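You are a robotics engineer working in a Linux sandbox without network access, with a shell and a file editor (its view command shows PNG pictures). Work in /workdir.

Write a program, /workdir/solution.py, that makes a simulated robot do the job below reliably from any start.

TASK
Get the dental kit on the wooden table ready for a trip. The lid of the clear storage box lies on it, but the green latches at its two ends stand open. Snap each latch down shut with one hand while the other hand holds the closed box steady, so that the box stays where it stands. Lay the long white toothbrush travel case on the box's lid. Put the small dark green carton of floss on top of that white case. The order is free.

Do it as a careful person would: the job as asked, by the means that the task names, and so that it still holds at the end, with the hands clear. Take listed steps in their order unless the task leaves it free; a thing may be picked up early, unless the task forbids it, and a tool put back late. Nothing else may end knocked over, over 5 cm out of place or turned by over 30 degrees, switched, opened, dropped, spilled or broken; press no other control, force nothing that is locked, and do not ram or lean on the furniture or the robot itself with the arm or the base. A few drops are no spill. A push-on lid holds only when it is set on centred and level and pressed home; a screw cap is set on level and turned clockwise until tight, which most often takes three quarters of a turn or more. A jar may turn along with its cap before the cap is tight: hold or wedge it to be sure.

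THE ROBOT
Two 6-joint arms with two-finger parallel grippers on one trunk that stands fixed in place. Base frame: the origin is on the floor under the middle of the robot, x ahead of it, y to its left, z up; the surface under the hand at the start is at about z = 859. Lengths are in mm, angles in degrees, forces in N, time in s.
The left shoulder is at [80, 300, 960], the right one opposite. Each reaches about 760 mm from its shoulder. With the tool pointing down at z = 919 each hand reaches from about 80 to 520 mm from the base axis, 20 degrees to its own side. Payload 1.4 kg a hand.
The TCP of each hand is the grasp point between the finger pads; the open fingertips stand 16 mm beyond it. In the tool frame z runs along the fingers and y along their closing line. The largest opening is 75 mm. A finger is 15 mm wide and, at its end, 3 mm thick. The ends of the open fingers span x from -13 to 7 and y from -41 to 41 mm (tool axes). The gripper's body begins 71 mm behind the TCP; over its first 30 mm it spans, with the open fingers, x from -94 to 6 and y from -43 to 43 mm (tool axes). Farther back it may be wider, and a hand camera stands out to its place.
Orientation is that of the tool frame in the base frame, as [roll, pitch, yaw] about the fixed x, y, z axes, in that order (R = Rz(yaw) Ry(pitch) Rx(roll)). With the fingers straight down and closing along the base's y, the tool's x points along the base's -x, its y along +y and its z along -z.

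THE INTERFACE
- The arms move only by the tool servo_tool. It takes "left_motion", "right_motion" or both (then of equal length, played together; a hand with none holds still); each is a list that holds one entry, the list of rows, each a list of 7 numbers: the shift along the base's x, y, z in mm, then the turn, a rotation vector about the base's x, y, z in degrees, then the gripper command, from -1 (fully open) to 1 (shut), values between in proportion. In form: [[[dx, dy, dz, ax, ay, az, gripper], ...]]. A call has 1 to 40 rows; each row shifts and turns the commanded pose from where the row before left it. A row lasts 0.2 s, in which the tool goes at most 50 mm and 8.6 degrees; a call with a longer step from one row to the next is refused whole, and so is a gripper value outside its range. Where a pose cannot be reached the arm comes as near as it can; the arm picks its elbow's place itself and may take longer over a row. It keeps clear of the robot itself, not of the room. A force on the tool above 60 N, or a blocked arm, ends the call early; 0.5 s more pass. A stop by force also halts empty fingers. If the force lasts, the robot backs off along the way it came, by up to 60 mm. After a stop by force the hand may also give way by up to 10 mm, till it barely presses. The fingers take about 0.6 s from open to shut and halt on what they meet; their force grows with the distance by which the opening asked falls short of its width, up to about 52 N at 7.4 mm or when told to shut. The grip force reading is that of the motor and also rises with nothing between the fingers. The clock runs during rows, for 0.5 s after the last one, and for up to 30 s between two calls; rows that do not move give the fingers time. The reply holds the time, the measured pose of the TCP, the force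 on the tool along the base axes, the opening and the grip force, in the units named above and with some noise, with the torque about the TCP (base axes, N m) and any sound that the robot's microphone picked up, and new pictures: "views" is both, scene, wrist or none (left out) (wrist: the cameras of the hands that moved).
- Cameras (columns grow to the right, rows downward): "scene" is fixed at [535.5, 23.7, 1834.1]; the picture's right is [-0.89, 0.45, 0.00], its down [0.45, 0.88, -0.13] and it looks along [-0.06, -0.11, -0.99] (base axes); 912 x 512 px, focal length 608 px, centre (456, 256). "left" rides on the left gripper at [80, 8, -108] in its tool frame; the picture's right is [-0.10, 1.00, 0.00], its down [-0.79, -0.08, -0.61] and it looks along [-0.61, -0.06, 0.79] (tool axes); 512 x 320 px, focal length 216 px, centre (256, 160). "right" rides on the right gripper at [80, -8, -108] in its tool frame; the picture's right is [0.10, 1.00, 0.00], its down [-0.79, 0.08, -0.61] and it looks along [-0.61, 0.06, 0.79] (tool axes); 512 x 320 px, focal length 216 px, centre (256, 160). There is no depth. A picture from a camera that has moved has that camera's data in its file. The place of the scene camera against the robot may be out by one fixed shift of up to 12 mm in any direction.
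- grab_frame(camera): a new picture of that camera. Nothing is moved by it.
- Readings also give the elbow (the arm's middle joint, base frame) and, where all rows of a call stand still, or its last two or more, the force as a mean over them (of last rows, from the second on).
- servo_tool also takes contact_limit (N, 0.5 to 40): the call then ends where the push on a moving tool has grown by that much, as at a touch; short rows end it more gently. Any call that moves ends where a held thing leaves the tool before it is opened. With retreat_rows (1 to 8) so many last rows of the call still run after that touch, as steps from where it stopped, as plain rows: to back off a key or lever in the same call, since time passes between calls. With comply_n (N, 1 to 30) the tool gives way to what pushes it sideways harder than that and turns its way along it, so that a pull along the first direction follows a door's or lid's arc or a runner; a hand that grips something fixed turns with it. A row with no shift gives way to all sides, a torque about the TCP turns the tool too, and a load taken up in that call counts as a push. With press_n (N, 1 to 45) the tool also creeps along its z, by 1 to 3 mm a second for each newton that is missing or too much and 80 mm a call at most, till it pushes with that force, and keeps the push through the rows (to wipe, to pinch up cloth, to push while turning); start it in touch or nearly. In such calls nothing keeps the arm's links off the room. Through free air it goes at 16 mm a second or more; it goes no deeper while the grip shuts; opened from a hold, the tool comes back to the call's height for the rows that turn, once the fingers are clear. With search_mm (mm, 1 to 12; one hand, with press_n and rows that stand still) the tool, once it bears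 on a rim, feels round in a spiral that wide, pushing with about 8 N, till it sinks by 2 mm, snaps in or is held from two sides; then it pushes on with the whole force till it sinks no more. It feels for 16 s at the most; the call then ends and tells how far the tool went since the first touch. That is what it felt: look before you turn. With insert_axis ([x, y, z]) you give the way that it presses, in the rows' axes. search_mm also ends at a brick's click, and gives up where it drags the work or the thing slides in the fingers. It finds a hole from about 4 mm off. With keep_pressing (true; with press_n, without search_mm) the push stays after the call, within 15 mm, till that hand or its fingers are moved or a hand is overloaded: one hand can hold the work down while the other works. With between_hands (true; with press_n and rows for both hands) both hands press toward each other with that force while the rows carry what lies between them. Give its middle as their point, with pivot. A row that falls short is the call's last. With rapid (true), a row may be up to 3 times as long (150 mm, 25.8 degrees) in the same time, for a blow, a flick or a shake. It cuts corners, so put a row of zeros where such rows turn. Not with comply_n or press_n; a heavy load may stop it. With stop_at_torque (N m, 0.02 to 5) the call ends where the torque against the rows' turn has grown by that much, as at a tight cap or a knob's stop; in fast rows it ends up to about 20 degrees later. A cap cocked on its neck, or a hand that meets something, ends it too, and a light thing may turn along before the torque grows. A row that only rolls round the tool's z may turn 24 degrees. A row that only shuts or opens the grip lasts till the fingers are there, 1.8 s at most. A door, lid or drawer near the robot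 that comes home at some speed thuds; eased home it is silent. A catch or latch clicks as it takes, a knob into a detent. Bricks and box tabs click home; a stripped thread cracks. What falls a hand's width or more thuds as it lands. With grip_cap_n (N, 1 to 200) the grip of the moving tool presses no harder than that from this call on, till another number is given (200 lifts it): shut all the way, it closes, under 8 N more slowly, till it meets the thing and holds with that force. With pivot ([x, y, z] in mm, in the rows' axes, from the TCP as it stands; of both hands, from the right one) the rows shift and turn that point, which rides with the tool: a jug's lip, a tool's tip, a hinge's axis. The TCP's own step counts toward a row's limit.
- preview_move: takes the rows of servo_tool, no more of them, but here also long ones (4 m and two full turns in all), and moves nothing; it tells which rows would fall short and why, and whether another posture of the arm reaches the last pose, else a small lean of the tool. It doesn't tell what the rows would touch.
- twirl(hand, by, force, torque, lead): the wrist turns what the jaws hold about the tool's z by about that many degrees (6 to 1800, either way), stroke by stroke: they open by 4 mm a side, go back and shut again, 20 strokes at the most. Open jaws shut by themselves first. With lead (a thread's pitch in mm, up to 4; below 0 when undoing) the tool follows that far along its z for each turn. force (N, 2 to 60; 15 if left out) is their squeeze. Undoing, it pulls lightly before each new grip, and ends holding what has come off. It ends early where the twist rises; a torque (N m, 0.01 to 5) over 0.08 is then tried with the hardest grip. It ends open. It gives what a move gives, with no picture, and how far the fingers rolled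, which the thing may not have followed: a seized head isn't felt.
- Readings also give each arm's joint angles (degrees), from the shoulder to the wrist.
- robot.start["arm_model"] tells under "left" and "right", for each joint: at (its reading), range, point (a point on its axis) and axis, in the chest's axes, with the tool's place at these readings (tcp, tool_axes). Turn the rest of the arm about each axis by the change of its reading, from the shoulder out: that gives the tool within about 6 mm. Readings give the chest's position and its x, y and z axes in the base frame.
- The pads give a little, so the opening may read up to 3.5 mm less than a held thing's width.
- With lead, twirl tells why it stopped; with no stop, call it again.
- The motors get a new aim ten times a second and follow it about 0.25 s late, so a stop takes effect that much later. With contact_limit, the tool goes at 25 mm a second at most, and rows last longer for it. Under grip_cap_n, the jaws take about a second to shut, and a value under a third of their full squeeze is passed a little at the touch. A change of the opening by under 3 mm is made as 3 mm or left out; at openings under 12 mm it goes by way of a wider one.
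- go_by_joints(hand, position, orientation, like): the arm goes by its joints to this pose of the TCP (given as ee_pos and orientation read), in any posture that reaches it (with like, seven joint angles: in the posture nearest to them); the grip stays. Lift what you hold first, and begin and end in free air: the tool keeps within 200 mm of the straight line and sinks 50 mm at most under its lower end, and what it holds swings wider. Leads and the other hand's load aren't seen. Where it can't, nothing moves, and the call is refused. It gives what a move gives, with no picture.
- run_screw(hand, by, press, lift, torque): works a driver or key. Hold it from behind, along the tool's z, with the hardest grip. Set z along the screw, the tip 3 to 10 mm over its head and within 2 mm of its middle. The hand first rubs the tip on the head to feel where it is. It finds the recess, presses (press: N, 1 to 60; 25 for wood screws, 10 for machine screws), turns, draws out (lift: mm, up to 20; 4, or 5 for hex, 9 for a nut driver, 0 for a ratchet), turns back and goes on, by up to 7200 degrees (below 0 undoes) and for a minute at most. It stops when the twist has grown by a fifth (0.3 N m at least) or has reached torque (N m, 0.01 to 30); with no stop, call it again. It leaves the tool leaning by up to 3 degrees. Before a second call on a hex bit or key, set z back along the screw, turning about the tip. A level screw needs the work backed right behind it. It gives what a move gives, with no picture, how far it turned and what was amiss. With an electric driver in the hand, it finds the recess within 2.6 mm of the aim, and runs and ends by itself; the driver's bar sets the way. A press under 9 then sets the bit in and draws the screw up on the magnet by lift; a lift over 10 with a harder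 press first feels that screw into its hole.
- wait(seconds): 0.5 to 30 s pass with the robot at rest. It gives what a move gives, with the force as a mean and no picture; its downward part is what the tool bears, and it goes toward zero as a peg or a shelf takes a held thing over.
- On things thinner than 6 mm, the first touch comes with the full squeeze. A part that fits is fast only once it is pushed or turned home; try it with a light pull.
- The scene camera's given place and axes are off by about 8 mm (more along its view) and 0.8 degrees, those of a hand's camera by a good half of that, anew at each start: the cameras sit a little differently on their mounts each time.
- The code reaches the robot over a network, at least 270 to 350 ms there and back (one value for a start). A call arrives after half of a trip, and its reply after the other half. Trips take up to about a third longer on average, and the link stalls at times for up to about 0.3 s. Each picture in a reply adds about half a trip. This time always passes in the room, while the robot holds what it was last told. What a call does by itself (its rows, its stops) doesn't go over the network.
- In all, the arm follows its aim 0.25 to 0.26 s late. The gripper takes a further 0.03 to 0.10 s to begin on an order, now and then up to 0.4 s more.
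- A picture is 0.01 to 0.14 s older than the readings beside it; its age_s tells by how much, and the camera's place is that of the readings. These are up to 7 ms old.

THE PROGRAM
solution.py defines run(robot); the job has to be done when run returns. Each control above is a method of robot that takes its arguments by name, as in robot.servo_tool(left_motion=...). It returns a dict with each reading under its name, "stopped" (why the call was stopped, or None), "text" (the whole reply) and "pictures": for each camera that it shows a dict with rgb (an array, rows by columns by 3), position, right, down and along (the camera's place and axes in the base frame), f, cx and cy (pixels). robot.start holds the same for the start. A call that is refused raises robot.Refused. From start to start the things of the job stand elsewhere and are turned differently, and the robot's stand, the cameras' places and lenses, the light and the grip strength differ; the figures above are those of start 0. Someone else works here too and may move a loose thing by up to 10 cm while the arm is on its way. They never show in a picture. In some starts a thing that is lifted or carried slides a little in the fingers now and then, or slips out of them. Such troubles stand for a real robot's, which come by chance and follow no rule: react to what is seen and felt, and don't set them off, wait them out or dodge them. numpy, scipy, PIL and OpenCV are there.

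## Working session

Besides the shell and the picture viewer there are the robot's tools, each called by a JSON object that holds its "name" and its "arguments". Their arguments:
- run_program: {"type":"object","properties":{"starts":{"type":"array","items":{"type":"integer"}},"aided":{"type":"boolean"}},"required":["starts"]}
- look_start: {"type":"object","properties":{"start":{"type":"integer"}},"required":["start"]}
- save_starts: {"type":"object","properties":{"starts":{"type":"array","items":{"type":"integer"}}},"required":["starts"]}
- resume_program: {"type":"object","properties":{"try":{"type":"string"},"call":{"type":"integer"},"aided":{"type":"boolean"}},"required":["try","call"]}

Start 0 reads:
t: 0.0
left_ee_pos: [397.0, 301.2, 886.1]
left_orientation: [-179.7, 0.1, -179.9]
left_force: [-0.1, -0.5, -0.9]
left_torque: [-0.01, 0.0, 0.0]
left_gripper_width: 75.0
left_grasp_force: 0.1
left_joint angles: [-0.3, 26.6, 0.0, 93.2, 60.1, 89.7, -0.2]
left_elbow: [198.0, 301.1, 1196.1]
right_ee_pos: [398.0, -303.0, 885.1]
right_orientation: [-179.6, 0.3, 180.0]
right_force: [1.5, 0.5, 1.0]
right_torque: [-0.03, -0.03, 0.0]
right_gripper_width: 75.0
right_grasp_force: 0.1
right_joint angles: [-0.3, 26.7, 0.0, 93.3, 59.8, 90.4, -0.3]
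right_elbow: [199.3, -300.9, 1195.8]
chest position: [0.0, 0.1, 960.1]
chest axes: [[1.0, 0.0, 0.0], [0.0, 1.0, 0.0], [0.0, 0.0, 1.0]]
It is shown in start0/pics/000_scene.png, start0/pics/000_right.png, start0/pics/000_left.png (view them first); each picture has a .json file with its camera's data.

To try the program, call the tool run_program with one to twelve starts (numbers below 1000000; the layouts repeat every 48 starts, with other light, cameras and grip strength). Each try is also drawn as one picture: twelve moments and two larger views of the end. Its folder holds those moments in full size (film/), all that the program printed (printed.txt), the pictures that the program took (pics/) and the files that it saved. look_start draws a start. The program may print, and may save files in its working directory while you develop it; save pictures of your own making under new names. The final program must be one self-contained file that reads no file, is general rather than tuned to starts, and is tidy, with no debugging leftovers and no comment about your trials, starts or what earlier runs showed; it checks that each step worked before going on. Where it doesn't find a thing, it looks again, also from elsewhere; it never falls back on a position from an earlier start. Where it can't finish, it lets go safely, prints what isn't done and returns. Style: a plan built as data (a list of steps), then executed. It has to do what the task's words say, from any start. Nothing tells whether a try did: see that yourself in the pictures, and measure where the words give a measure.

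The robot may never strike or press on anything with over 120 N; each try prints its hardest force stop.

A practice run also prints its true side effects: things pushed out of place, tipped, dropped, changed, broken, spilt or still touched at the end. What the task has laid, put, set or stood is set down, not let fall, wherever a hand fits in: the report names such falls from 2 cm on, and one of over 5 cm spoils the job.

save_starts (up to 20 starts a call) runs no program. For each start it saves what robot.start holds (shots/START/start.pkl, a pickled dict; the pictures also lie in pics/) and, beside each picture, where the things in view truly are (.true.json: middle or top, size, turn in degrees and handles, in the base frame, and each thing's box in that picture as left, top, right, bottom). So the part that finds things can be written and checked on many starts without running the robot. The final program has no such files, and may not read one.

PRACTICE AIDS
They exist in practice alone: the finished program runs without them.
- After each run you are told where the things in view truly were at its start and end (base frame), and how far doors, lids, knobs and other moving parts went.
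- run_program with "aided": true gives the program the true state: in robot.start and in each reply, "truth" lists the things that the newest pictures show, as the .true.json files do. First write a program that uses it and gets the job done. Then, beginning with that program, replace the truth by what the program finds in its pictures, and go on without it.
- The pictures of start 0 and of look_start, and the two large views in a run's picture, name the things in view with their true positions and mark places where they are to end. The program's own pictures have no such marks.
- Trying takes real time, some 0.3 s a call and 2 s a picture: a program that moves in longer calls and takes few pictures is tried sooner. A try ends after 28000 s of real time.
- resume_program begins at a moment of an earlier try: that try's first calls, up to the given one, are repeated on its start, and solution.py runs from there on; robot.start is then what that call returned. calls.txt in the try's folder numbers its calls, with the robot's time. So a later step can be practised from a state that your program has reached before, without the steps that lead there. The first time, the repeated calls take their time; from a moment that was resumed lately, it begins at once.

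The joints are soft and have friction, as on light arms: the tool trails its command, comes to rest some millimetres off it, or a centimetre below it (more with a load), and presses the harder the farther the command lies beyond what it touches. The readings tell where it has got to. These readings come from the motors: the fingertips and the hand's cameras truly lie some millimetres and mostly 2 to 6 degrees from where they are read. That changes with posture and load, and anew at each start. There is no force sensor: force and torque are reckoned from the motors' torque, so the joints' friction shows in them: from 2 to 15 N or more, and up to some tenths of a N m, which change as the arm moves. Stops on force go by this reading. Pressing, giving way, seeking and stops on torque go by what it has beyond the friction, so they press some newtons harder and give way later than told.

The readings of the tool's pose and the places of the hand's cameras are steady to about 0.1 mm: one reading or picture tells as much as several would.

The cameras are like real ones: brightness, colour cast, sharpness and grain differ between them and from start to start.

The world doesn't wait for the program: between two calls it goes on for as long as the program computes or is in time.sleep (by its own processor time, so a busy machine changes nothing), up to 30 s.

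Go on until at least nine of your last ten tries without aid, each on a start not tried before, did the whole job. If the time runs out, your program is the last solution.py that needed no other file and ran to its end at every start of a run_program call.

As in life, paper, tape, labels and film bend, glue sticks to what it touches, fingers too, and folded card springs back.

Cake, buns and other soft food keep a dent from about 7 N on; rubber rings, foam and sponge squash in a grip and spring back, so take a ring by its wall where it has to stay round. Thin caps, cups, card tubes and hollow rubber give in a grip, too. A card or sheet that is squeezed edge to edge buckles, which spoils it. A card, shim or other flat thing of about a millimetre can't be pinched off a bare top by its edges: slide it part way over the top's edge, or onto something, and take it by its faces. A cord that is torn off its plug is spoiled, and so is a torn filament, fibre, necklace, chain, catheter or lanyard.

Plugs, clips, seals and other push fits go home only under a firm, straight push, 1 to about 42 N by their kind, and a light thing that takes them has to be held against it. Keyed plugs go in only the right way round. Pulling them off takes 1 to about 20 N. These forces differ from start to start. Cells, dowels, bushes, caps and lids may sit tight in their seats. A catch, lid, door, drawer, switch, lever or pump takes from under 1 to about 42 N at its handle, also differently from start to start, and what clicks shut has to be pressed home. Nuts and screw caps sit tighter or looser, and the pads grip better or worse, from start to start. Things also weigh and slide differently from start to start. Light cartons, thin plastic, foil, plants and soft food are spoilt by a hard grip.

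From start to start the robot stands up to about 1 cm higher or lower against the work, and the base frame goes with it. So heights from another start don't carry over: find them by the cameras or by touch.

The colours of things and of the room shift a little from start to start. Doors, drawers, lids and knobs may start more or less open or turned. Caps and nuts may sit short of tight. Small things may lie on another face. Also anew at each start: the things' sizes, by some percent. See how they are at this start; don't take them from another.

```bash
cd /workdir && ls -laR . | head -50 && cat start0/pics/*.json; nproc; python3 -c "import cv2, scipy, numpy; print(cv2.__version__, scipy.__version__, numpy.__version__)"; pip list 2>/dev/null | head -50
```

```text
.:
total 16
drwxr-xr-x  4 agent agent 4096 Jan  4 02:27 .
drwxr-xr-x 22 root  root  4096 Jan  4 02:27 ..
drwxr-xr-x  2 agent agent 4096 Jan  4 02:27 pics
drwxr-xr-x  3 agent agent 4096 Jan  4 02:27 start0

./pics:
total 8
drwxr-xr-x 2 agent agent 4096 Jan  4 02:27 .
drwxr-xr-x 4 agent agent 4096 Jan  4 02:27 ..

./start0:
total 12
drwxr-xr-x 3 agent agent 4096 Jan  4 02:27 .
drwxr-xr-x 4 agent agent 4096 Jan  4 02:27 ..
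drwxr-xr-x 2 agent agent 4096 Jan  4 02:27 pics

./start0/pics:
total 1068
drwxr-xr-x 2 agent agent   4096 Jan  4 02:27 .
drwxr-xr-x 3 agent agent   4096 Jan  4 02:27 ..
-rw-r--r-- 1 agent agent    197 Jan  1  1970 000_left.json
-rw-r--r-- 1 agent agent 203774 Jan  1  1970 000_left.png
-rw-r--r-- 1 agent agent    195 Jan  1  1970 000_right.json
-rw-r--r-- 1 agent agent 204455 Jan  1  1970 000_right.png
-rw-r--r-- 1 agent agent    194 Jan  1  1970 000_scene.json
-rw-r--r-- 1 agent agent 661810 Jan  1  1970 000_scene.png
{"position": [317.7, 308.3, 991.9], "right": [0.0958, 0.9954, -0.0047], "down": [0.7849, -0.0727, 0.6154], "along": [0.6122, -0.0626, -0.7883], "f": 216.4, "cx": 256.0, "cy": 160.0, "age_s": 0.099}{"position": [319.5, -310.7, 992.0], "right": [-0.0972, 0.9952, -0.0082], "down": [0.7833, 0.0815, 0.6162], "along": [0.614, 0.0535, -0.7875], "f": 216.4, "cx": 256.0, "cy": 160.0, "age_s": 0.09}{"position": [535.5, 23.7, 1834.1], "right": [-0.8919, 0.4522, 0.0], "down": [0.4486, 0.8847, -0.127], "along": [-0.0574, -0.1132, -0.9919], "f": 608.3, "cx": 456.0, "cy": 256.0, "age_s": 0.101}2
4.12.0 1.16.1 2.3.5
```

View /workdir/start0/pics/000_scene.png

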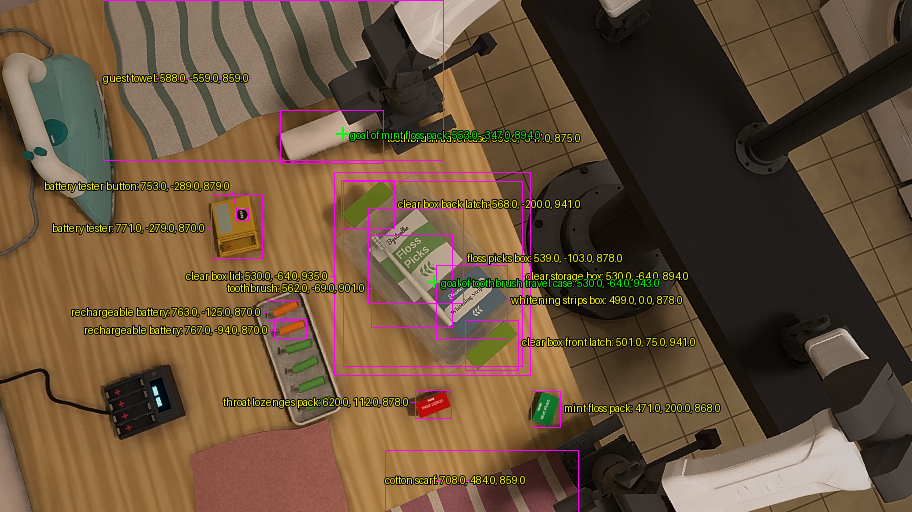

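View /workdir/start0/pics/000_right.png

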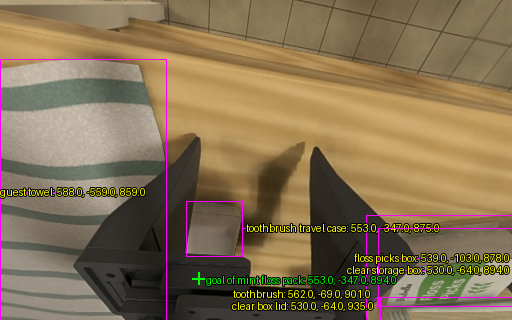

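View /workdir/start0/pics/000_left.png

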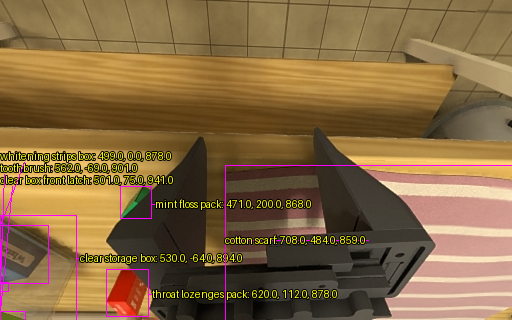

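{"name": "save_starts", "arguments": {"starts": [0,1,2,3,4,5,6,7,8,9,10,11,12,13,14,15,16,17,18,19]}}

```text
shots/0: start.pkl, pics/000_scene.true.json, pics/000_right.true.json, pics/000_left.true.json
shots/1: start.pkl, pics/000_scene.true.json, pics/000_right.true.json, pics/000_left.true.json
shots/2: start.pkl, pics/000_scene.true.json, pics/000_right.true.json, pics/000_left.true.json
shots/3: start.pkl, pics/000_scene.true.json, pics/000_right.true.json, pics/000_left.true.json
shots/4: start.pkl, pics/000_scene.true.json, pics/000_right.true.json, pics/000_left.true.json
shots/5: start.pkl, pics/000_scene.true.json, pics/000_right.true.json, pics/000_left.true.json
shots/6: start.pkl, pics/000_scene.true.json, pics/000_right.true.json, pics/000_left.true.json
shots/7: start.pkl, pics/000_scene.true.json, pics/000_right.true.json, pics/000_left.true.json
shots/8: start.pkl, pics/000_scene.true.json, pics/000_right.true.json, pics/000_left.true.json
shots/9: start.pkl, pics/000_scene.true.json, pics/000_right.true.json, pics/000_left.true.json
shots/10: start.pkl, pics/000_scene.true.json, pics/000_right.true.json, pics/000_left.true.json
shots/11: start.pkl, pics/000_scene.true.json, pics/000_right.true.json, pics/000_left.true.json
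shots/12: start.pkl, pics/000_scene.true.json, pics/000_right.true.json, pics/000_left.true.json
shots/13: start.pkl, pics/000_scene.true.json, pics/000_right.true.json, pics/000_left.true.json
shots/14: start.pkl, pics/000_scene.true.json, pics/000_right.true.json, pics/000_left.true.json
shots/15: start.pkl, pics/000_scene.true.json, pics/000_right.true.json, pics/000_left.true.json
shots/16: start.pkl, pics/000_scene.true.json, pics/000_right.true.json, pics/000_left.true.json
shots/17: start.pkl, pics/000_scene.true.json, pics/000_right.true.json, pics/000_left.true.json
shots/18: start.pkl, pics/000_scene.true.json, pics/000_right.true.json, pics/000_left.true.json
shots/19: start.pkl, pics/000_scene.true.json, pics/000_right.true.json, pics/000_left.true.json
```

```bash
cd /workdir && ls shots/0/pics; python3 -c "
import json,pickle
for t in json.load(open('shots/0/pics/000_scene.true.json')) if isinstance(json.load(open('shots/0/pics/000_scene.true.json')),list) else json.load(open('shots/0/pics/000_scene.true.json')).items(): print(t)
s=pickle.load(open('shots/0/start.pkl','rb'))
for k,v in s.items():
    if k!='pictures': print(k,':',v)
    else:
        for c,p in v.items(): print(c,{a:(b if a!='rgb' else b.shape) for a,b in p.items()})
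"
```

```text
000_left.json
000_left.png
000_left.true.json
000_right.json
000_right.png
000_right.true.json
000_scene.json
000_scene.png
000_scene.true.json
('time_s', 0.0)
('things', [{'name': 'clear storage box', 'centre': [530.0, -64.0, 894.0], 'size': [150.0, 262.0, 70.0], 'yaw': -166.0, 'tilt': 0, 'foot_top_z': [859.0, 929.0], 'box': [343, 181, 522, 366]}, {'name': 'clear box front latch', 'centre': [501.0, 75.0, 941.0], 'handles': [[499.0, 82.0, 944.0]], 'moves': 'turns', 'axis': [0.97, 0.24, 0.0], 'pivot': [499.0, 60.0, 936.0], 'now': 90.0, 'shut_open': [0.0, 90.0], 'box': [465, 320, 518, 370]}, {'name': 'clear box back latch', 'centre': [568.0, -200.0, 941.0], 'handles': [[570.0, -208.0, 944.0]], 'moves': 'turns', 'axis': [-0.97, -0.24, 0.0], 'pivot': [560.0, -188.0, 936.0], 'now': 90.0, 'shut_open': [0.0, 90.0], 'box': [341, 180, 394, 228]}, {'name': 'toothbrush travel case', 'centre': [553.0, -347.0, 875.0], 'size': [49.0, 187.0, 32.0], 'yaw': 84.0, 'tilt': 0, 'foot_top_z': [859.0, 891.0], 'box': [280, 110, 383, 163]}, {'name': 'clear box lid', 'centre': [530.0, -64.0, 935.0], 'size': [160.0, 262.0, 11.0], 'yaw': -166.0, 'tilt': 0, 'foot_top_z': [929.0, 940.0], 'box': [334, 172, 530, 375]}, {'name': 'mint floss pack', 'centre': [471.0, 200.0, 868.0], 'size': [45.0, 30.0, 19.0], 'yaw': -138.0, 'tilt': 0, 'foot_top_z': [859.0, 878.0], 'box': [531, 391, 560, 427]}, {'name': 'floss picks box', 'centre': [539.0, -103.0, 878.0], 'size': [100.0, 110.0, 30.0], 'yaw': -166.0, 'tilt': 0, 'foot_top_z': [863.0, 893.0], 'box': [368, 208, 463, 303]}, {'name': 'toothbrush', 'centre': [562.0, -69.0, 901.0], 'size': [12.0, 184.0, 18.0], 'yaw': -166.0, 'tilt': 0, 'foot_top_z': [893.0, 910.0], 'box': [371, 235, 452, 327]}, {'name': 'throat lozenges pack', 'centre': [620.0, 112.0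, 878.0], 'size': [49.0, 24.0, 39.0], 'yaw': 173.0, 'tilt': 0, 'foot_top_z': [859.0, 898.0], 'box': [415, 390, 451, 418]}, {'name': 'whitening strips box', 'centre': [499.0, 0.0, 878.0], 'size': [95.0, 70.0, 30.0], 'yaw': -166.0, 'tilt': 0, 'foot_top_z': [863.0, 893.0], 'box': [436, 265, 507, 339]}, {'name': 'guest towel', 'centre': [588.0, -559.0, 859.0], 'corners': [[808.0, -734.0, 860.0], [848.0, -445.0, 860.0], [351.0, -373.0, 860.0], [311.0, -662.0, 862.0]], 'top_z': 862.0, 'own_corners': [[351.0, -373.0, 860.0], [311.0, -662.0, 862.0], [808.0, -734.0, 860.0], [848.0, -445.0, 860.0]], 'lies_open': 1.0, 'box': [103, 0, 443, 160]}, {'name': 'battery tester button', 'centre': [753.0, -289.0, 879.0], 'handles': [[753.0, -289.0, 881.0]], 'moves': 'slides', 'axis': [0.0, 0.0, -1.0], 'now': -0.0, 'shut_open': [0.0, 2.0], 'box': [236, 209, 248, 220]}, {'name': 'cotton scarf', 'centre': [708.0, 484.0, 859.0], 'corners': [[434.0, 271.0, 861.0], [929.0, 207.0, 860.0], [980.0, 701.0, 860.0], [485.0, 765.0, 860.0]], 'top_z': 862.0, 'own_corners': [[485.0, 765.0, 860.0], [434.0, 271.0, 861.0], [929.0, 207.0, 860.0], [980.0, 701.0, 860.0]], 'lies_open': 1.0, 'box': [385, 450, 578, 512]}, {'name': 'battery tester', 'centre': [771.0, -279.0, 870.0], 'size': [89.0, 62.0, 22.0], 'yaw': -105.0, 'tilt': 0, 'foot_top_z': [859.0, 881.0], 'box': [211, 195, 262, 258]}, {'name': 'rechargeable battery', 'centre': [763.0, -125.0, 870.0], 'size': [14.0, 50.0, 14.0], 'yaw': -93.0, 'tilt': 0, 'foot_top_z': [863.0, 876.0], 'box': [267, 300, 299, 320]}, {'name': 'rechargeable battery', 'centre': [767.0, -94.0, 870.0], 'size': [14.0, 50.0, 14.0], 'yaw': -97.0, 'tilt': 0, 'foot_top_z': [863.0, 876.0], 'box': [274, 319, 306, 338]}])
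stopped : None
text : t: 0.0
left_ee_pos: [397.0, 301.2, 886.1]
left_orientation: [-179.7, 0.1, -179.9]
left_force: [-0.1, -0.5, -0.9]
left_torque: [-0.01, 0.0, 0.0]
left_gripper_width: 75.0
left_grasp_force: 0.1
left_joint angles: [-0.3, 26.6, 0.0, 93.2, 60.1, 89.7, -0.2]
left_elbow: [198.0, 301.1, 1196.1]
right_ee_pos: [398.0, -303.0, 885.1]
right_orientation: [-179.6, 0.3, 180.0]
right_force: [1.5, 0.5, 1.0]
right_torque: [-0.03, -0.03, 0.0]
right_gripper_width: 75.0
right_grasp_force: 0.1
right_joint angles: [-0.3, 26.7, 0.0, 93.3, 59.8, 90.4, -0.3]
right_elbow: [199.3, -300.9, 1195.8]
chest position: [0.0, 0.1, 960.1]
chest axes: [[1.0, 0.0, 0.0], [0.0, 1.0, 0.0], [0.0, 0.0, 1.0]]
t : 0.0
left_ee_pos : [397.0, 301.2, 886.1]
left_orientation : [-179.7, 0.1, -179.9]
left_force : [-0.1, -0.5, -0.9]
left_torque : [-0.01, 0.0, 0.0]
left_gripper_width : 75.0
left_grasp_force : 0.1
left_joint angles : [-0.3, 26.6, 0.0, 93.2, 60.1, 89.7, -0.2]
left_elbow : [198.0, 301.1, 1196.1]
right_ee_pos : [398.0, -303.0, 885.1]
right_orientation : [-179.6, 0.3, 180.0]
right_force : [1.5, 0.5, 1.0]
right_torque : [-0.03, -0.03, 0.0]
right_gripper_width : 75.0
right_grasp_force : 0.1
right_joint angles : [-0.3, 26.7, 0.0, 93.3, 59.8, 90.4, -0.3]
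right_elbow : [199.3, -300.9, 1195.8]
chest position : [0.0, 0.1, 960.1]
chest axes : [[1.0, 0.0, 0.0], [0.0, 1.0, 0.0], [0.0, 0.0, 1.0]]
scene {'position': array([ 535.5,   23.7, 1834.1]), 'right': array([-0.8919,  0.4522,  0.    ]), 'down': array([ 0.4486,  0.8847, -0.127 ]), 'along': array([-0.0574, -0.1132, -0.9919]), 'f': 608.3, 'cx': 456.0, 'cy': 256.0, 'age_s': 0.101, 'rgb': (512, 912, 3)}
right {'position': array([ 319.5, -310.7,  992. ]), 'right': array([-0.0972,  0.9952, -0.0082]), 'down': array([0.7833, 0.0815, 0.6162]), 'along': array([ 0.614 ,  0.0535, -0.7875]), 'f': 216.4, 'cx': 256.0, 'cy': 160.0, 'age_s': 0.09, 'rgb': (320, 512, 3)}
left {'position': array([317.7, 308.3, 991.9]), 'right': array([ 0.0958,  0.9954, -0.0047]), 'down': array([ 0.7849, -0.0727,  0.6154]), 'along': array([ 0.6122, -0.0626, -0.7883]), 'f': 216.4, 'cx': 256.0, 'cy': 160.0, 'age_s': 0.099, 'rgb': (320, 512, 3)}
arm_model : {'left': {'at': [-0.31, 26.59, 0.0, 93.2, 60.08, 89.75, -0.2], 'range': [[-148.0, 173.0], [-88.0, 118.0], [0.0, 0.0], [2.0, 175.0], [-88.0, 88.0], [2.0, 178.0], [-118.0, 118.0]], 'point': [[60.0, 300.0, -40.9], [80.0, 300.1, 0.0], [80.0, 300.1, 0.0], [198.2, 300.7, 236.1], [440.6, 302.0, 166.4], [480.3, 302.2, 92.5], [440.9, 301.9, 57.1]], 'axis': [[0.0, 0.0, -1.0], [-0.0053, 1.0, 0.0], [0.0, 0.0, 0.0], [-0.0053, 1.0, 0.0], [-0.0053, 1.0, 0.0], [1.0, 0.0053, 0.0023], [-0.0023, 0.0044, 1.0]], 'slides': [False, False, False, False, False, False, False], 'tcp': [397.2, 301.2, -74.0], 'tool_axes': [[-1.0, -0.0019, -0.0023], [-0.0019, 1.0, -0.0044], [0.0023, -0.0044, -1.0]]}, 'right': {'at': [-0.29, 26.69, 0.0, 93.25, 59.78, 90.41, -0.28], 'range': [[-148.0, 173.0], [-88.0, 118.0], [0.0, 0.0], [2.0, 175.0], [-88.0, 88.0], [2.0, 178.0], [-118.0, 118.0]], 'point': [[60.0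, -300.0, -40.9], [80.0, -300.1, 0.0], [80.0, -300.1, 0.0], [198.6, -300.7, 235.9], [440.8, -301.9, 165.6], [480.7, -302.1, 91.8], [441.4, -302.2, 56.3]], 'axis': [[0.0, 0.0, 1.0], [0.005, 1.0, 0.0], [0.0, 0.0, 0.0], [0.005, 1.0, 0.0], [0.005, 1.0, 0.0], [-1.0, 0.005, -0.005], [0.0049, -0.0071, -1.0]], 'slides': [False, False, False, False, False, False, False], 'tcp': [398.0, -303.1, -74.9], 'tool_axes': [[-1.0, 0.0001, -0.0049], [0.0001, 1.0, -0.0071], [0.0049, -0.0071, -1.0]]}}
```

View /workdir/shots/0/pics/000_scene.png

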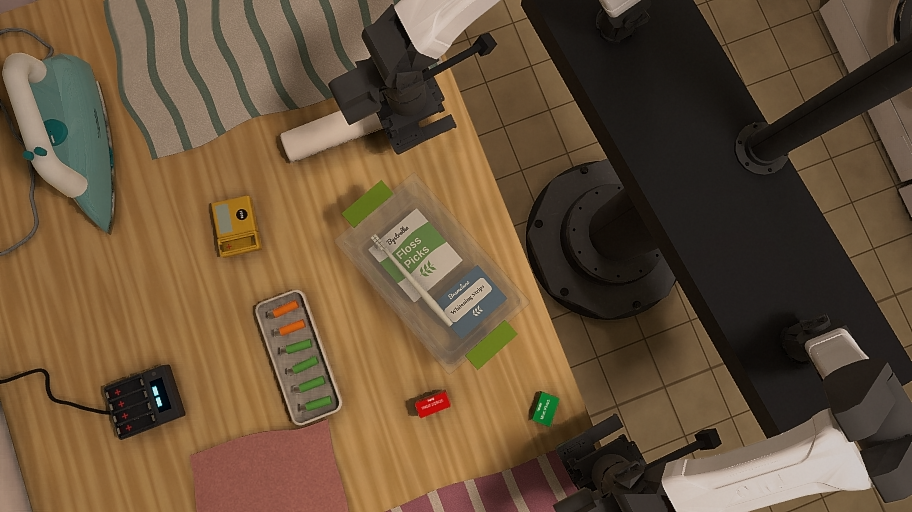

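```bash
cd /workdir && mkdir -p dev && cat > dev/summ.py <<'E'
import json,pickle,sys,glob,os
import numpy as np
ids=sorted(int(os.path.basename(p)) for p in glob.glob('shots/*'))
if len(sys.argv)>1: ids=[int(a) for a in sys.argv[1:]]
for i in ids:
    T={}
    for c in ['left','right','scene']:
        for t in json.load(open(f'shots/{i}/pics/000_{c}.true.json'))['things']: T[t['name']]=t
    s=pickle.load(open(f'shots/{i}/start.pkl','rb'))
    p=s['pictures']['scene']
    print('==',i,'cam',p['position'],p['along'],p['f'],'L',s['left_ee_pos'],'R',s['right_ee_pos'],s['chest position'])
    for n in ['clear storage box','clear box lid','toothbrush travel case','mint floss pack','throat lozenges pack']:
        t=T.get(n)
        if t: print('   ',n,t['centre'],t['size'],t['yaw'],t['tilt'],t['foot_top_z'])
        else: print('   ',n,'NOT IN VIEW')
    for n in ['clear box front latch','clear box back latch']:
        t=T.get(n)
        if t: print('   ',n,t['centre'],t['handles'],t['pivot'],t['now'])
    print('    others',[n for n in T if not n.startswith('clear') and n not in ('toothbrush travel case','mint floss pack','throat lozenges pack')])
E
python3 dev/summ.py
python3 -c "
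from PIL import Image
for k in range(5):
    im=Image.new('RGB',(1824,1024))
    for j in range(4):
        im.paste(Image.open(f'shots/{k*4+j}/pics/000_scene.png'),((j%2)*912,(j//2)*512))
    im.save(f'dev/m{k}.png')
"
```

```text
== 0 cam [ 535.5   23.7 1834.1] [-0.0574 -0.1132 -0.9919] 608.3 L [397.0, 301.2, 886.1] R [398.0, -303.0, 885.1] [0.0, 0.1, 960.1]
    clear storage box [530.0, -64.0, 894.0] [150.0, 262.0, 70.0] -166.0 0 [859.0, 929.0]
    clear box lid [530.0, -64.0, 935.0] [160.0, 262.0, 11.0] -166.0 0 [929.0, 940.0]
    toothbrush travel case [553.0, -347.0, 875.0] [49.0, 187.0, 32.0] 84.0 0 [859.0, 891.0]
    mint floss pack [471.0, 200.0, 868.0] [45.0, 30.0, 19.0] -138.0 0 [859.0, 878.0]
    throat lozenges pack [620.0, 112.0, 878.0] [49.0, 24.0, 39.0] 173.0 0 [859.0, 898.0]
    clear box front latch [501.0, 75.0, 941.0] [[499.0, 82.0, 944.0]] [499.0, 60.0, 936.0] 90.0
    clear box back latch [568.0, -200.0, 941.0] [[570.0, -208.0, 944.0]] [560.0, -188.0, 936.0] 90.0
    others ['floss picks box', 'toothbrush', 'whitening strips box', 'guest towel', 'battery tester button', 'cotton scarf', 'battery tester', 'rechargeable battery']
== 1 cam [ 517.6  189.6 1815.9] [ 0.006  -0.2518 -0.9678] 703.4 L [393.5, 299.3, 891.4] R [397.4, -303.0, 884.2] [0.2, -0.1, 959.9]
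    clear storage box [603.0, 62.0, 893.0] [150.0, 262.0, 70.0] -175.0 0 [858.0, 928.0]
    clear box lid [603.0, 62.0, 934.0] [160.0, 262.0, 11.0] -175.0 0 [928.0, 939.0]
    toothbrush travel case [713.0, -183.0, 874.0] [50.0, 191.0, 33.0] -14.0 0 [858.0, 890.0]
    mint floss pack [448.0, 179.0, 867.0] [45.0, 30.0, 19.0] -176.0 0 [858.0, 877.0]
    throat lozenges pack [654.0, 277.0, 879.0] [48.0, 23.0, 43.0] -175.0 0 [858.0, 901.0]
    clear box front latch [596.0, 203.0, 940.0] [[595.0, 211.0, 943.0]] [592.0, 189.0, 935.0] 90.0
    clear box back latch [621.0, -79.0, 940.0] [[621.0, -86.0, 943.0]] [615.0, -66.0, 935.0] 90.0
    others ['whitening strips box', 'guest towel', 'toothbrush', 'floss picks box', 'cotton scarf', 'rechargeable battery', 'battery tester button']
== 2 cam [ 673.9 -241.6 1814.7] [-0.2443  0.2805 -0.9282] 641.2 L [392.5, 299.5, 891.3] R [305.8, -300.5, 884.7] [-0.1, -0.1, 959.9]
    clear storage box [549.0, 41.0, 905.0] [150.0, 262.0, 70.0] 175.0 0 [870.0, 940.0]
    clear box lid [549.0, 41.0, 946.0] [160.0, 262.0, 11.0] 175.0 0 [940.0, 951.0]
    toothbrush travel case [627.0, -166.0, 887.0] [52.0, 200.0, 34.0] -108.0 0 [870.0, 904.0]
    mint floss pack [486.0, 274.0, 879.0] [46.0, 30.0, 19.0] 0.0 0 [870.0, 888.0]
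    throat lozenges pack [648.0, 264.0, 891.0] [51.0, 24.0, 44.0] 179.0 0 [870.0, 913.0]
    clear box front latch [565.0, 182.0, 952.0] [[566.0, 189.0, 955.0]] [559.0, 169.0, 947.0] 90.0
    clear box back latch [542.0, -100.0, 952.0] [[542.0, -108.0, 955.0]] [539.0, -86.0, 947.0] 90.0
    others ['whitening strips box', 'toothbrush', 'floss picks box', 'guest towel', 'cotton scarf', 'rechargeable battery', 'battery dish']
== 3 cam [ 497.2  -67.6 1811.5] [-0.0595  0.0584 -0.9965] 703.4 L [393.6, 300.8, 889.2] R [396.6, -301.6, 884.8] [-0.3, 0.1, 960.0]
    clear storage box [566.0, 60.0, 896.0] [150.0, 262.0, 70.0] 139.0 0 [861.0, 931.0]
    clear box lid [566.0, 60.0, 937.0] [160.0, 262.0, 11.0] 139.0 0 [931.0, 942.0]
    toothbrush travel case [469.0, -220.0, 878.0] [52.0, 200.0, 34.0] -133.0 0 [861.0, 895.0]
    mint floss pack [501.0, 273.0, 870.0] [44.0, 29.0, 19.0] -23.0 0 [861.0, 880.0]
    throat lozenges pack [601.0, 239.0, 882.0] [49.0, 23.0, 43.0] 175.0 0 [861.0, 904.0]
    clear box front latch [663.0, 164.0, 943.0] [[668.0, 169.0, 946.0]] [650.0, 157.0, 938.0] 90.0
    clear box back latch [477.0, -50.0, 943.0] [[473.0, -56.0, 946.0]] [483.0, -37.0, 938.0] 90.0
    others ['whitening strips box', 'guest towel', 'floss picks box', 'toothbrush', 'cotton scarf', 'battery tester']
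== 4 cam [ 246.4  -24.4 1790.9] [ 0.2612  0.0186 -0.9651] 695.2 L [393.5, 299.9, 892.8] R [396.6, -303.0, 885.7] [0.1, -0.3, 960.0]
    clear storage box [552.0, 52.0, 901.0] [150.0, 262.0, 70.0] 163.0 0 [866.0, 936.0]
    clear box lid [552.0, 52.0, 942.0] [160.0, 262.0, 11.0] 163.0 0 [936.0, 947.0]
    toothbrush travel case [491.0, -228.0, 882.0] [51.0, 195.0, 33.0] 13.0 0 [866.0, 899.0]
    mint floss pack [405.0, 143.0, 875.0] [44.0, 29.0, 19.0] -23.0 0 [866.0, 885.0]
    throat lozenges pack [556.0, 235.0, 887.0] [51.0, 25.0, 43.0] 176.0 0 [866.0, 909.0]
    clear box front latch [599.0, 186.0, 948.0] [[602.0, 193.0, 951.0]] [591.0, 174.0, 943.0] 90.0
    clear box back latch [515.0, -84.0, 948.0] [[512.0, -91.0, 951.0]] [514.0, -70.0, 943.0] 90.0
    others ['whitening strips box', 'guest towel', 'floss picks box', 'toothbrush', 'battery tester button', 'cotton scarf', 'battery tester', 'rechargeable battery']
== 5 cam [ 437.3 -215.5 1810.8] [-0.0217  0.1842 -0.9826] 590.0 L [306.3, 301.6, 884.2] R [305.7, -300.0, 883.9] [-0.1, -0.0, 960.2]
    clear storage box [494.0, -52.0, 902.0] [150.0, 262.0, 70.0] -168.0 0 [867.0, 937.0]
    clear box lid [494.0, -52.0, 943.0] [160.0, 262.0, 11.0] -168.0 0 [937.0, 948.0]
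    toothbrush travel case [451.0, -313.0, 883.0] [50.0, 194.0, 33.0] 97.0 0 [867.0, 900.0]
    mint floss pack [424.0, 200.0, 876.0] [44.0, 29.0, 19.0] 107.0 0 [867.0, 886.0]
    throat lozenges pack [493.0, 174.0, 888.0] [51.0, 24.0, 42.0] -178.0 0 [867.0, 909.0]
    clear box front latch [469.0, 88.0, 949.0] [[468.0, 95.0, 952.0]] [467.0, 74.0, 944.0] 90.0
    clear box back latch [529.0, -189.0, 949.0] [[530.0, -196.0, 952.0]] [521.0, -177.0, 944.0] 90.0
    others ['floss picks box', 'toothbrush', 'whitening strips box', 'cotton scarf', 'guest towel', 'battery tester button']
== 6 cam [ 417.5  -30.1 1820.9] [ 0.1158 -0.1117 -0.987 ] 686.8 L [397.9, 301.4, 885.7] R [398.0, -299.2, 884.2] [0.0, 0.1, 960.0]
    clear storage box [572.0, -86.0, 886.0] [150.0, 262.0, 70.0] 139.0 0 [851.0, 921.0]
    clear box lid [572.0, -86.0, 927.0] [160.0, 262.0, 11.0] 139.0 0 [921.0, 932.0]
    toothbrush travel case [619.0, -279.0, 867.0] [50.0, 192.0, 33.0] -86.0 0 [851.0, 883.0]
    mint floss pack [497.0, 195.0, 860.0] [43.0, 28.0, 19.0] 161.0 0 [851.0, 869.0]
    throat lozenges pack [640.0, 149.0, 871.0] [48.0, 23.0, 40.0] -177.0 0 [851.0, 891.0]
    clear box front latch [669.0, 17.0, 933.0] [[673.0, 23.0, 936.0]] [656.0, 10.0, 928.0] 90.0
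    clear box back latch [483.0, -197.0, 933.0] [[478.0, -202.0, 936.0]] [488.0, -183.0, 928.0] 90.0
    others ['floss picks box', 'toothbrush', 'cotton scarf', 'whitening strips box', 'guest towel', 'battery tester button']
== 7 cam [ 188.9   97.4 1779.1] [ 0.2684 -0.1934 -0.9437] 703.4 L [396.5, 302.1, 885.6] R [307.0, -300.3, 884.4] [-0.1, 0.0, 960.2]
    clear storage box [516.0, 17.0, 900.0] [150.0, 262.0, 70.0] 172.0 0 [865.0, 935.0]
    clear box lid [516.0, 17.0, 941.0] [160.0, 262.0, 11.0] 172.0 0 [936.0, 947.0]
    toothbrush travel case [448.0, -256.0, 882.0] [51.0, 197.0, 33.0] 45.0 0 [865.0, 899.0]
    mint floss pack [405.0, 172.0, 875.0] [44.0, 29.0, 20.0] -128.0 0 [865.0, 885.0]
    throat lozenges pack [638.0, 176.0, 887.0] [51.0, 25.0, 43.0] 174.0 0 [865.0, 908.0]
    clear box front latch [542.0, 156.0, 947.0] [[543.0, 164.0, 950.0]] [535.0, 144.0, 942.0] 90.0
    clear box back latch [501.0, -124.0, 947.0] [[499.0, -131.0, 950.0]] [498.0, -110.0, 942.0] 90.0
    others ['whitening strips box', 'cotton scarf', 'guest towel', 'toothbrush', 'floss picks box', 'battery tester button', 'battery tester', 'rechargeable battery']
== 8 cam [ 476.9  -46.9 1792.4] [-0.109  -0.0085 -0.994 ] 557.4 L [392.8, 297.5, 886.6] R [305.1, -300.2, 883.7] [0.1, -0.0, 959.9]
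    clear storage box [524.0, -66.0, 886.0] [150.0, 262.0, 70.0] -140.0 0 [851.0, 921.0]
    clear box lid [524.0, -66.0, 927.0] [160.0, 262.0, 11.0] -140.0 0 [921.0, 932.0]
    toothbrush travel case [500.0, -278.0, 868.0] [52.0, 199.0, 34.0] -96.0 0 [851.0, 885.0]
    mint floss pack [450.0, 161.0, 861.0] [43.0, 28.0, 19.0] -151.0 0 [851.0, 870.0]
    throat lozenges pack [628.0, 151.0, 873.0] [49.0, 24.0, 43.0] 174.0 0 [851.0, 894.0]
    clear box front latch [437.0, 46.0, 933.0] [[433.0, 52.0, 936.0]] [442.0, 32.0, 928.0] 90.0
    clear box back latch [619.0, -171.0, 933.0] [[624.0, -177.0, 936.0]] [606.0, -164.0, 928.0] 90.0
    others ['floss picks box', 'whitening strips box', 'toothbrush', 'guest towel', 'cotton scarf']
== 9 cam [ 531.   157.3 1827.3] [-0.142  -0.1471 -0.9789] 536.4 L [397.4, 300.5, 886.9] R [398.5, -302.9, 885.1] [-0.1, -0.1, 959.8]
    clear storage box [516.0, 36.0, 892.0] [150.0, 262.0, 70.0] -123.0 0 [857.0, 927.0]
    clear box lid [516.0, 36.0, 932.0] [160.0, 262.0, 11.0] -123.0 0 [927.0, 938.0]
    toothbrush travel case [494.0, -182.0, 873.0] [51.0, 195.0, 33.0] 72.0 0 [857.0, 890.0]
    mint floss pack [579.0, 294.0, 866.0] [46.0, 30.0, 20.0] 3.0 0 [857.0, 876.0]
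    throat lozenges pack [564.0, 248.0, 877.0] [51.0, 25.0, 40.0] 179.0 0 [857.0, 896.0]
    clear box front latch [400.0, 117.0, 939.0] [[393.0, 121.0, 942.0]] [408.0, 105.0, 934.0] 90.0
    clear box back latch [638.0, -36.0, 939.0] [[644.0, -40.0, 942.0]] [623.0, -33.0, 934.0] 90.0
    others ['guest towel', 'whitening strips box', 'toothbrush', 'floss picks box', 'battery tester button', 'rechargeable battery', 'cotton scarf', 'battery tester']
== 10 cam [ 268.7 -132.5 1787.6] [ 0.1548  0.2091 -0.9656] 564.3 L [398.9, 301.1, 886.2] R [396.6, -296.9, 884.4] [-0.1, 0.2, 960.2]
    clear storage box [476.0, 69.0, 889.0] [150.0, 262.0, 70.0] 162.0 0 [854.0, 924.0]
    clear box lid [476.0, 69.0, 930.0] [160.0, 262.0, 11.0] 162.0 0 [925.0, 936.0]
    toothbrush travel case [460.0, -139.0, 870.0] [49.0, 190.0, 32.0] -92.0 0 [854.0, 887.0]
    mint floss pack [446.0, 293.0, 864.0] [44.0, 29.0, 20.0] 120.0 0 [854.0, 874.0]
    throat lozenges pack [552.0, 274.0, 876.0] [51.0, 25.0, 43.0] -174.0 0 [854.0, 897.0]
    clear box front latch [525.0, 202.0, 936.0] [[527.0, 209.0, 939.0]] [516.0, 191.0, 931.0] 90.0
    clear box back latch [437.0, -67.0, 936.0] [[435.0, -74.0, 939.0]] [437.0, -53.0, 931.0] 90.0
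    others ['whitening strips box', 'toothbrush', 'floss picks box', 'guest towel', 'rechargeable battery', 'cotton scarf', 'battery dish']
== 11 cam [ 118.4   19.4 1748.7] [ 0.3818 -0.0217 -0.924 ] 540.6 L [395.3, 299.6, 894.2] R [398.2, -300.3, 884.1] [-0.0, 0.0, 960.1]
    clear storage box [523.0, -49.0, 885.0] [150.0, 262.0, 70.0] -100.0 0 [850.0, 920.0]
    clear box lid [523.0, -49.0, 926.0] [160.0, 262.0, 11.0] -100.0 0 [921.0, 932.0]
    toothbrush travel case [573.0, -217.0, 866.0] [49.0, 190.0, 32.0] 101.0 0 [850.0, 883.0]
    mint floss pack [475.0, 166.0, 860.0] [43.0, 28.0, 20.0] -115.0 0 [850.0, 870.0]
    throat lozenges pack [569.0, 205.0, 870.0] [49.0, 24.0, 40.0] 179.0 0 [850.0, 891.0]
    clear box front latch [384.0, -19.0, 932.0] [[377.0, -18.0, 935.0]] [397.0, -26.0, 927.0] 90.0
    clear box back latch [663.0, -70.0, 932.0] [[670.0, -71.0, 935.0]] [649.0, -72.0, 927.0] 90.0
    others ['whitening strips box', 'floss picks box', 'toothbrush', 'cotton scarf', 'guest towel', 'battery tester button', 'battery tester', 'rechargeable battery']
== 12 cam [ 248.5 -109.7 1796.4] [ 0.098   0.1621 -0.9819] 533.1 L [306.8, 302.6, 885.4] R [307.0, -302.4, 884.6] [-0.0, 0.1, 960.0]
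    clear storage box [424.0, 75.0, 902.0] [150.0, 262.0, 70.0] 179.0 0 [867.0, 937.0]
    clear box lid [424.0, 75.0, 943.0] [160.0, 262.0, 11.0] 179.0 0 [937.0, 948.0]
    toothbrush travel case [426.0, -181.0, 884.0] [51.0, 195.0, 33.0] -152.0 0 [867.0, 900.0]
    mint floss pack [390.0, 266.0, 877.0] [44.0, 29.0, 20.0] -85.0 0 [867.0, 887.0]
    throat lozenges pack [496.0, 284.0, 887.0] [50.0, 24.0, 41.0] 179.0 0 [867.0, 908.0]
    clear box front latch [430.0, 216.0, 949.0] [[430.0, 224.0, 952.0]] [425.0, 203.0, 944.0] 90.0
    clear box back latch [427.0, -67.0, 949.0] [[427.0, -74.0, 952.0]] [423.0, -53.0, 944.0] 90.0
    others ['whitening strips box', 'toothbrush', 'floss picks box', 'guest towel', 'cotton scarf']
== 13 cam [ 270.5  -14.4 1831.9] [ 0.1565 -0.0155 -0.9876] 524.0 L [397.0, 298.8, 885.9] R [306.2, -299.7, 884.4] [-0.3, -0.0, 959.9]
    clear storage box [501.0, -56.0, 902.0] [150.0, 262.0, 70.0] 100.0 0 [867.0, 937.0]
    clear box lid [501.0, -56.0, 942.0] [160.0, 262.0, 11.0] 100.0 0 [937.0, 948.0]
    toothbrush travel case [535.0, -270.0, 883.0] [51.0, 195.0, 33.0] -103.0 0 [867.0, 900.0]
    mint floss pack [535.0, 159.0, 876.0] [45.0, 30.0, 19.0] 104.0 0 [867.0, 886.0]
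    throat lozenges pack [564.0, 209.0, 887.0] [50.0, 24.0, 41.0] 174.0 0 [867.0, 908.0]
    clear box front latch [642.0, -37.0, 949.0] [[649.0, -36.0, 952.0]] [627.0, -35.0, 944.0] 90.0
    clear box back latch [362.0, -85.0, 949.0] [[355.0, -86.0, 952.0]] [375.0, -78.0, 944.0] 90.0
    others ['toothbrush', 'floss picks box', 'guest towel', 'cotton scarf', 'whitening strips box', 'battery tester button', 'rechargeable battery', 'battery tester']
== 14 cam [ 309.3 -151.6 1831.9] [ 0.1376  0.2172 -0.9664] 570.0 L [308.2, 302.5, 884.9] R [306.6, -302.1, 884.4] [-0.1, -0.2, 959.9]
    clear storage box [572.0, 31.0, 903.0] [150.0, 262.0, 70.0] 145.0 0 [868.0, 938.0]
    clear box lid [572.0, 31.0, 944.0] [160.0, 262.0, 11.0] 145.0 0 [938.0, 949.0]
    toothbrush travel case [477.0, -171.0, 885.0] [51.0, 198.0, 34.0] -90.0 0 [868.0, 902.0]
    mint floss pack [409.0, 204.0, 878.0] [45.0, 29.0, 19.0] -178.0 0 [868.0, 887.0]
    throat lozenges pack [609.0, 276.0, 889.0] [48.0, 23.0, 42.0] 174.0 0 [868.0, 910.0]
    clear box front latch [657.0, 144.0, 950.0] [[661.0, 150.0, 953.0]] [645.0, 136.0, 945.0] 90.0
    clear box back latch [495.0, -89.0, 950.0] [[491.0, -95.0, 953.0]] [499.0, -75.0, 945.0] 90.0
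    others ['guest towel', 'whitening strips box', 'floss picks box', 'toothbrush']
== 15 cam [ 189.6 -174.2 1756.1] [ 0.3698  0.2638 -0.8909] 554.4 L [396.7, 299.7, 884.8] R [397.1, -301.2, 884.4] [0.0, -0.2, 959.8]
    clear storage box [556.0, 134.0, 889.0] [150.0, 262.0, 70.0] 117.0 0 [854.0, 924.0]
    clear box lid [556.0, 134.0, 930.0] [160.0, 262.0, 11.0] 117.0 0 [924.0, 935.0]
    toothbrush travel case [567.0, -122.0, 870.0] [50.0, 191.0, 32.0] 105.0 0 [854.0, 886.0]
    mint floss pack [459.0, 300.0, 863.0] [44.0, 29.0, 19.0] 134.0 0 [854.0, 873.0]
    throat lozenges pack [521.0, 321.0, 873.0] [49.0, 24.0, 39.0] -176.0 0 [854.0, 893.0]
    clear box front latch [685.0, 194.0, 936.0] [[691.0, 198.0, 939.0]] [670.0, 193.0, 931.0] 90.0
    clear box back latch [433.0, 65.0, 936.0] [[426.0, 62.0, 939.0]] [442.0, 76.0, 931.0] 90.0
    others ['floss picks box', 'whitening strips box', 'toothbrush', 'guest towel', 'rechargeable battery', 'cotton scarf', 'battery dish']
== 16 cam [ 282.2 -200.6 1787.4] [ 0.1858  0.2308 -0.9551] 529.7 L [397.2, 301.5, 885.7] R [397.4, -303.4, 884.6] [-0.0, 0.0, 960.2]
    clear storage box [561.0, 7.0, 891.0] [150.0, 262.0, 70.0] 156.0 0 [856.0, 926.0]
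    clear box lid [561.0, 7.0, 932.0] [160.0, 262.0, 11.0] 156.0 0 [927.0, 938.0]
    toothbrush travel case [457.0, -206.0, 873.0] [50.0, 194.0, 33.0] 98.0 0 [856.0, 889.0]
    mint floss pack [571.0, 303.0, 866.0] [43.0, 28.0, 19.0] -117.0 0 [856.0, 876.0]
    throat lozenges pack [598.0, 215.0, 878.0] [51.0, 25.0, 43.0] 178.0 0 [856.0, 899.0]
    clear box front latch [622.0, 135.0, 938.0] [[625.0, 141.0, 941.0]] [612.0, 124.0, 933.0] 90.0
    clear box back latch [508.0, -124.0, 938.0] [[505.0, -131.0, 941.0]] [509.0, -110.0, 933.0] 90.0
    others ['guest towel', 'whitening strips box', 'floss picks box', 'toothbrush', 'battery tester button', 'cotton scarf', 'rechargeable battery', 'battery tester']
== 17 cam [ 305.8  -72.7 1816.6] [ 0.0499  0.0412 -0.9979] 517.8 L [397.5, 299.7, 886.3] R [498.2, -303.0, 890.1] [-0.0, 0.0, 960.0]
    clear storage box [477.0, 16.0, 897.0] [150.0, 262.0, 70.0] 173.0 0 [862.0, 932.0]
    clear box lid [477.0, 16.0, 938.0] [160.0, 262.0, 11.0] 173.0 0 [932.0, 943.0]
    toothbrush travel case [393.0, -229.0, 878.0] [50.0, 193.0, 33.0] -58.0 0 [862.0, 895.0]
    mint floss pack [442.0, 282.0, 872.0] [45.0, 29.0, 20.0] 2.0 0 [862.0, 882.0]
    throat lozenges pack [556.0, 237.0, 882.0] [52.0, 25.0, 39.0] 174.0 0 [862.0, 901.0]
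    clear box front latch [498.0, 156.0, 944.0] [[499.0, 163.0, 947.0]] [491.0, 143.0, 939.0] 90.0
    clear box back latch [465.0, -126.0, 944.0] [[464.0, -133.0, 947.0]] [462.0, -112.0, 939.0] 90.0
    others ['guest towel', 'whitening strips box', 'battery tester button', 'battery tester', 'floss picks box', 'toothbrush', 'rechargeable battery', 'cotton scarf']
== 18 cam [ 311.2 -127.4 1770.8] [ 0.1302  0.1306 -0.9828] 703.4 L [398.4, 301.2, 886.2] R [399.2, -300.7, 885.3] [0.1, -0.1, 959.9]
    clear storage box [475.0, -15.0, 888.0] [150.0, 262.0, 70.0] -177.0 0 [853.0, 923.0]
    clear box lid [475.0, -15.0, 929.0] [160.0, 262.0, 11.0] -177.0 0 [924.0, 935.0]
    toothbrush travel case [551.0, -224.0, 870.0] [51.0, 195.0, 33.0] 73.0 0 [853.0, 886.0]
    mint floss pack [444.0, 225.0, 863.0] [44.0, 29.0, 19.0] -57.0 0 [853.0, 872.0]
    throat lozenges pack [591.0, 174.0, 875.0] [51.0, 25.0, 43.0] 175.0 0 [853.0, 897.0]
    clear box front latch [473.0, 127.0, 935.0] [[472.0, 135.0, 938.0]] [468.0, 113.0, 930.0] 90.0
    clear box back latch [488.0, -156.0, 935.0] [[488.0, -163.0, 938.0]] [482.0, -142.0, 930.0] 90.0
    others ['whitening strips box', 'floss picks box', 'guest towel', 'toothbrush', 'battery tester button', 'cotton scarf', 'battery tester', 'rechargeable battery']
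== 19 cam [ 474.5   43.8 1820. ] [ 0.0381 -0.0649 -0.9972] 548.9 L [397.8, 302.3, 886.7] R [398.2, -299.1, 885.5] [-0.0, -0.0, 960.2]
    clear storage box [574.0, 49.0, 896.0] [150.0, 262.0, 70.0] -174.0 0 [861.0, 931.0]
    clear box lid [574.0, 49.0, 937.0] [160.0, 262.0, 11.0] -174.0 0 [931.0, 942.0]
    toothbrush travel case [640.0, -201.0, 877.0] [50.0, 191.0, 33.0] -78.0 0 [861.0, 893.0]
    mint floss pack [486.0, 248.0, 871.0] [44.0, 28.0, 20.0] 122.0 0 [861.0, 881.0]
    throat lozenges pack [704.0, 252.0, 883.0] [50.0, 24.0, 44.0] 178.0 0 [861.0, 905.0]
    clear box front latch [564.0, 190.0, 943.0] [[564.0, 197.0, 946.0]] [561.0, 176.0, 938.0] 90.0
    clear box back latch [594.0, -92.0, 943.0] [[595.0, -99.0, 946.0]] [588.0, -79.0, 938.0] 90.0
    others ['whitening strips box', 'guest towel', 'toothbrush', 'floss picks box', 'cotton scarf', 'battery tester button', 'battery tester', 'rechargeable battery']
```

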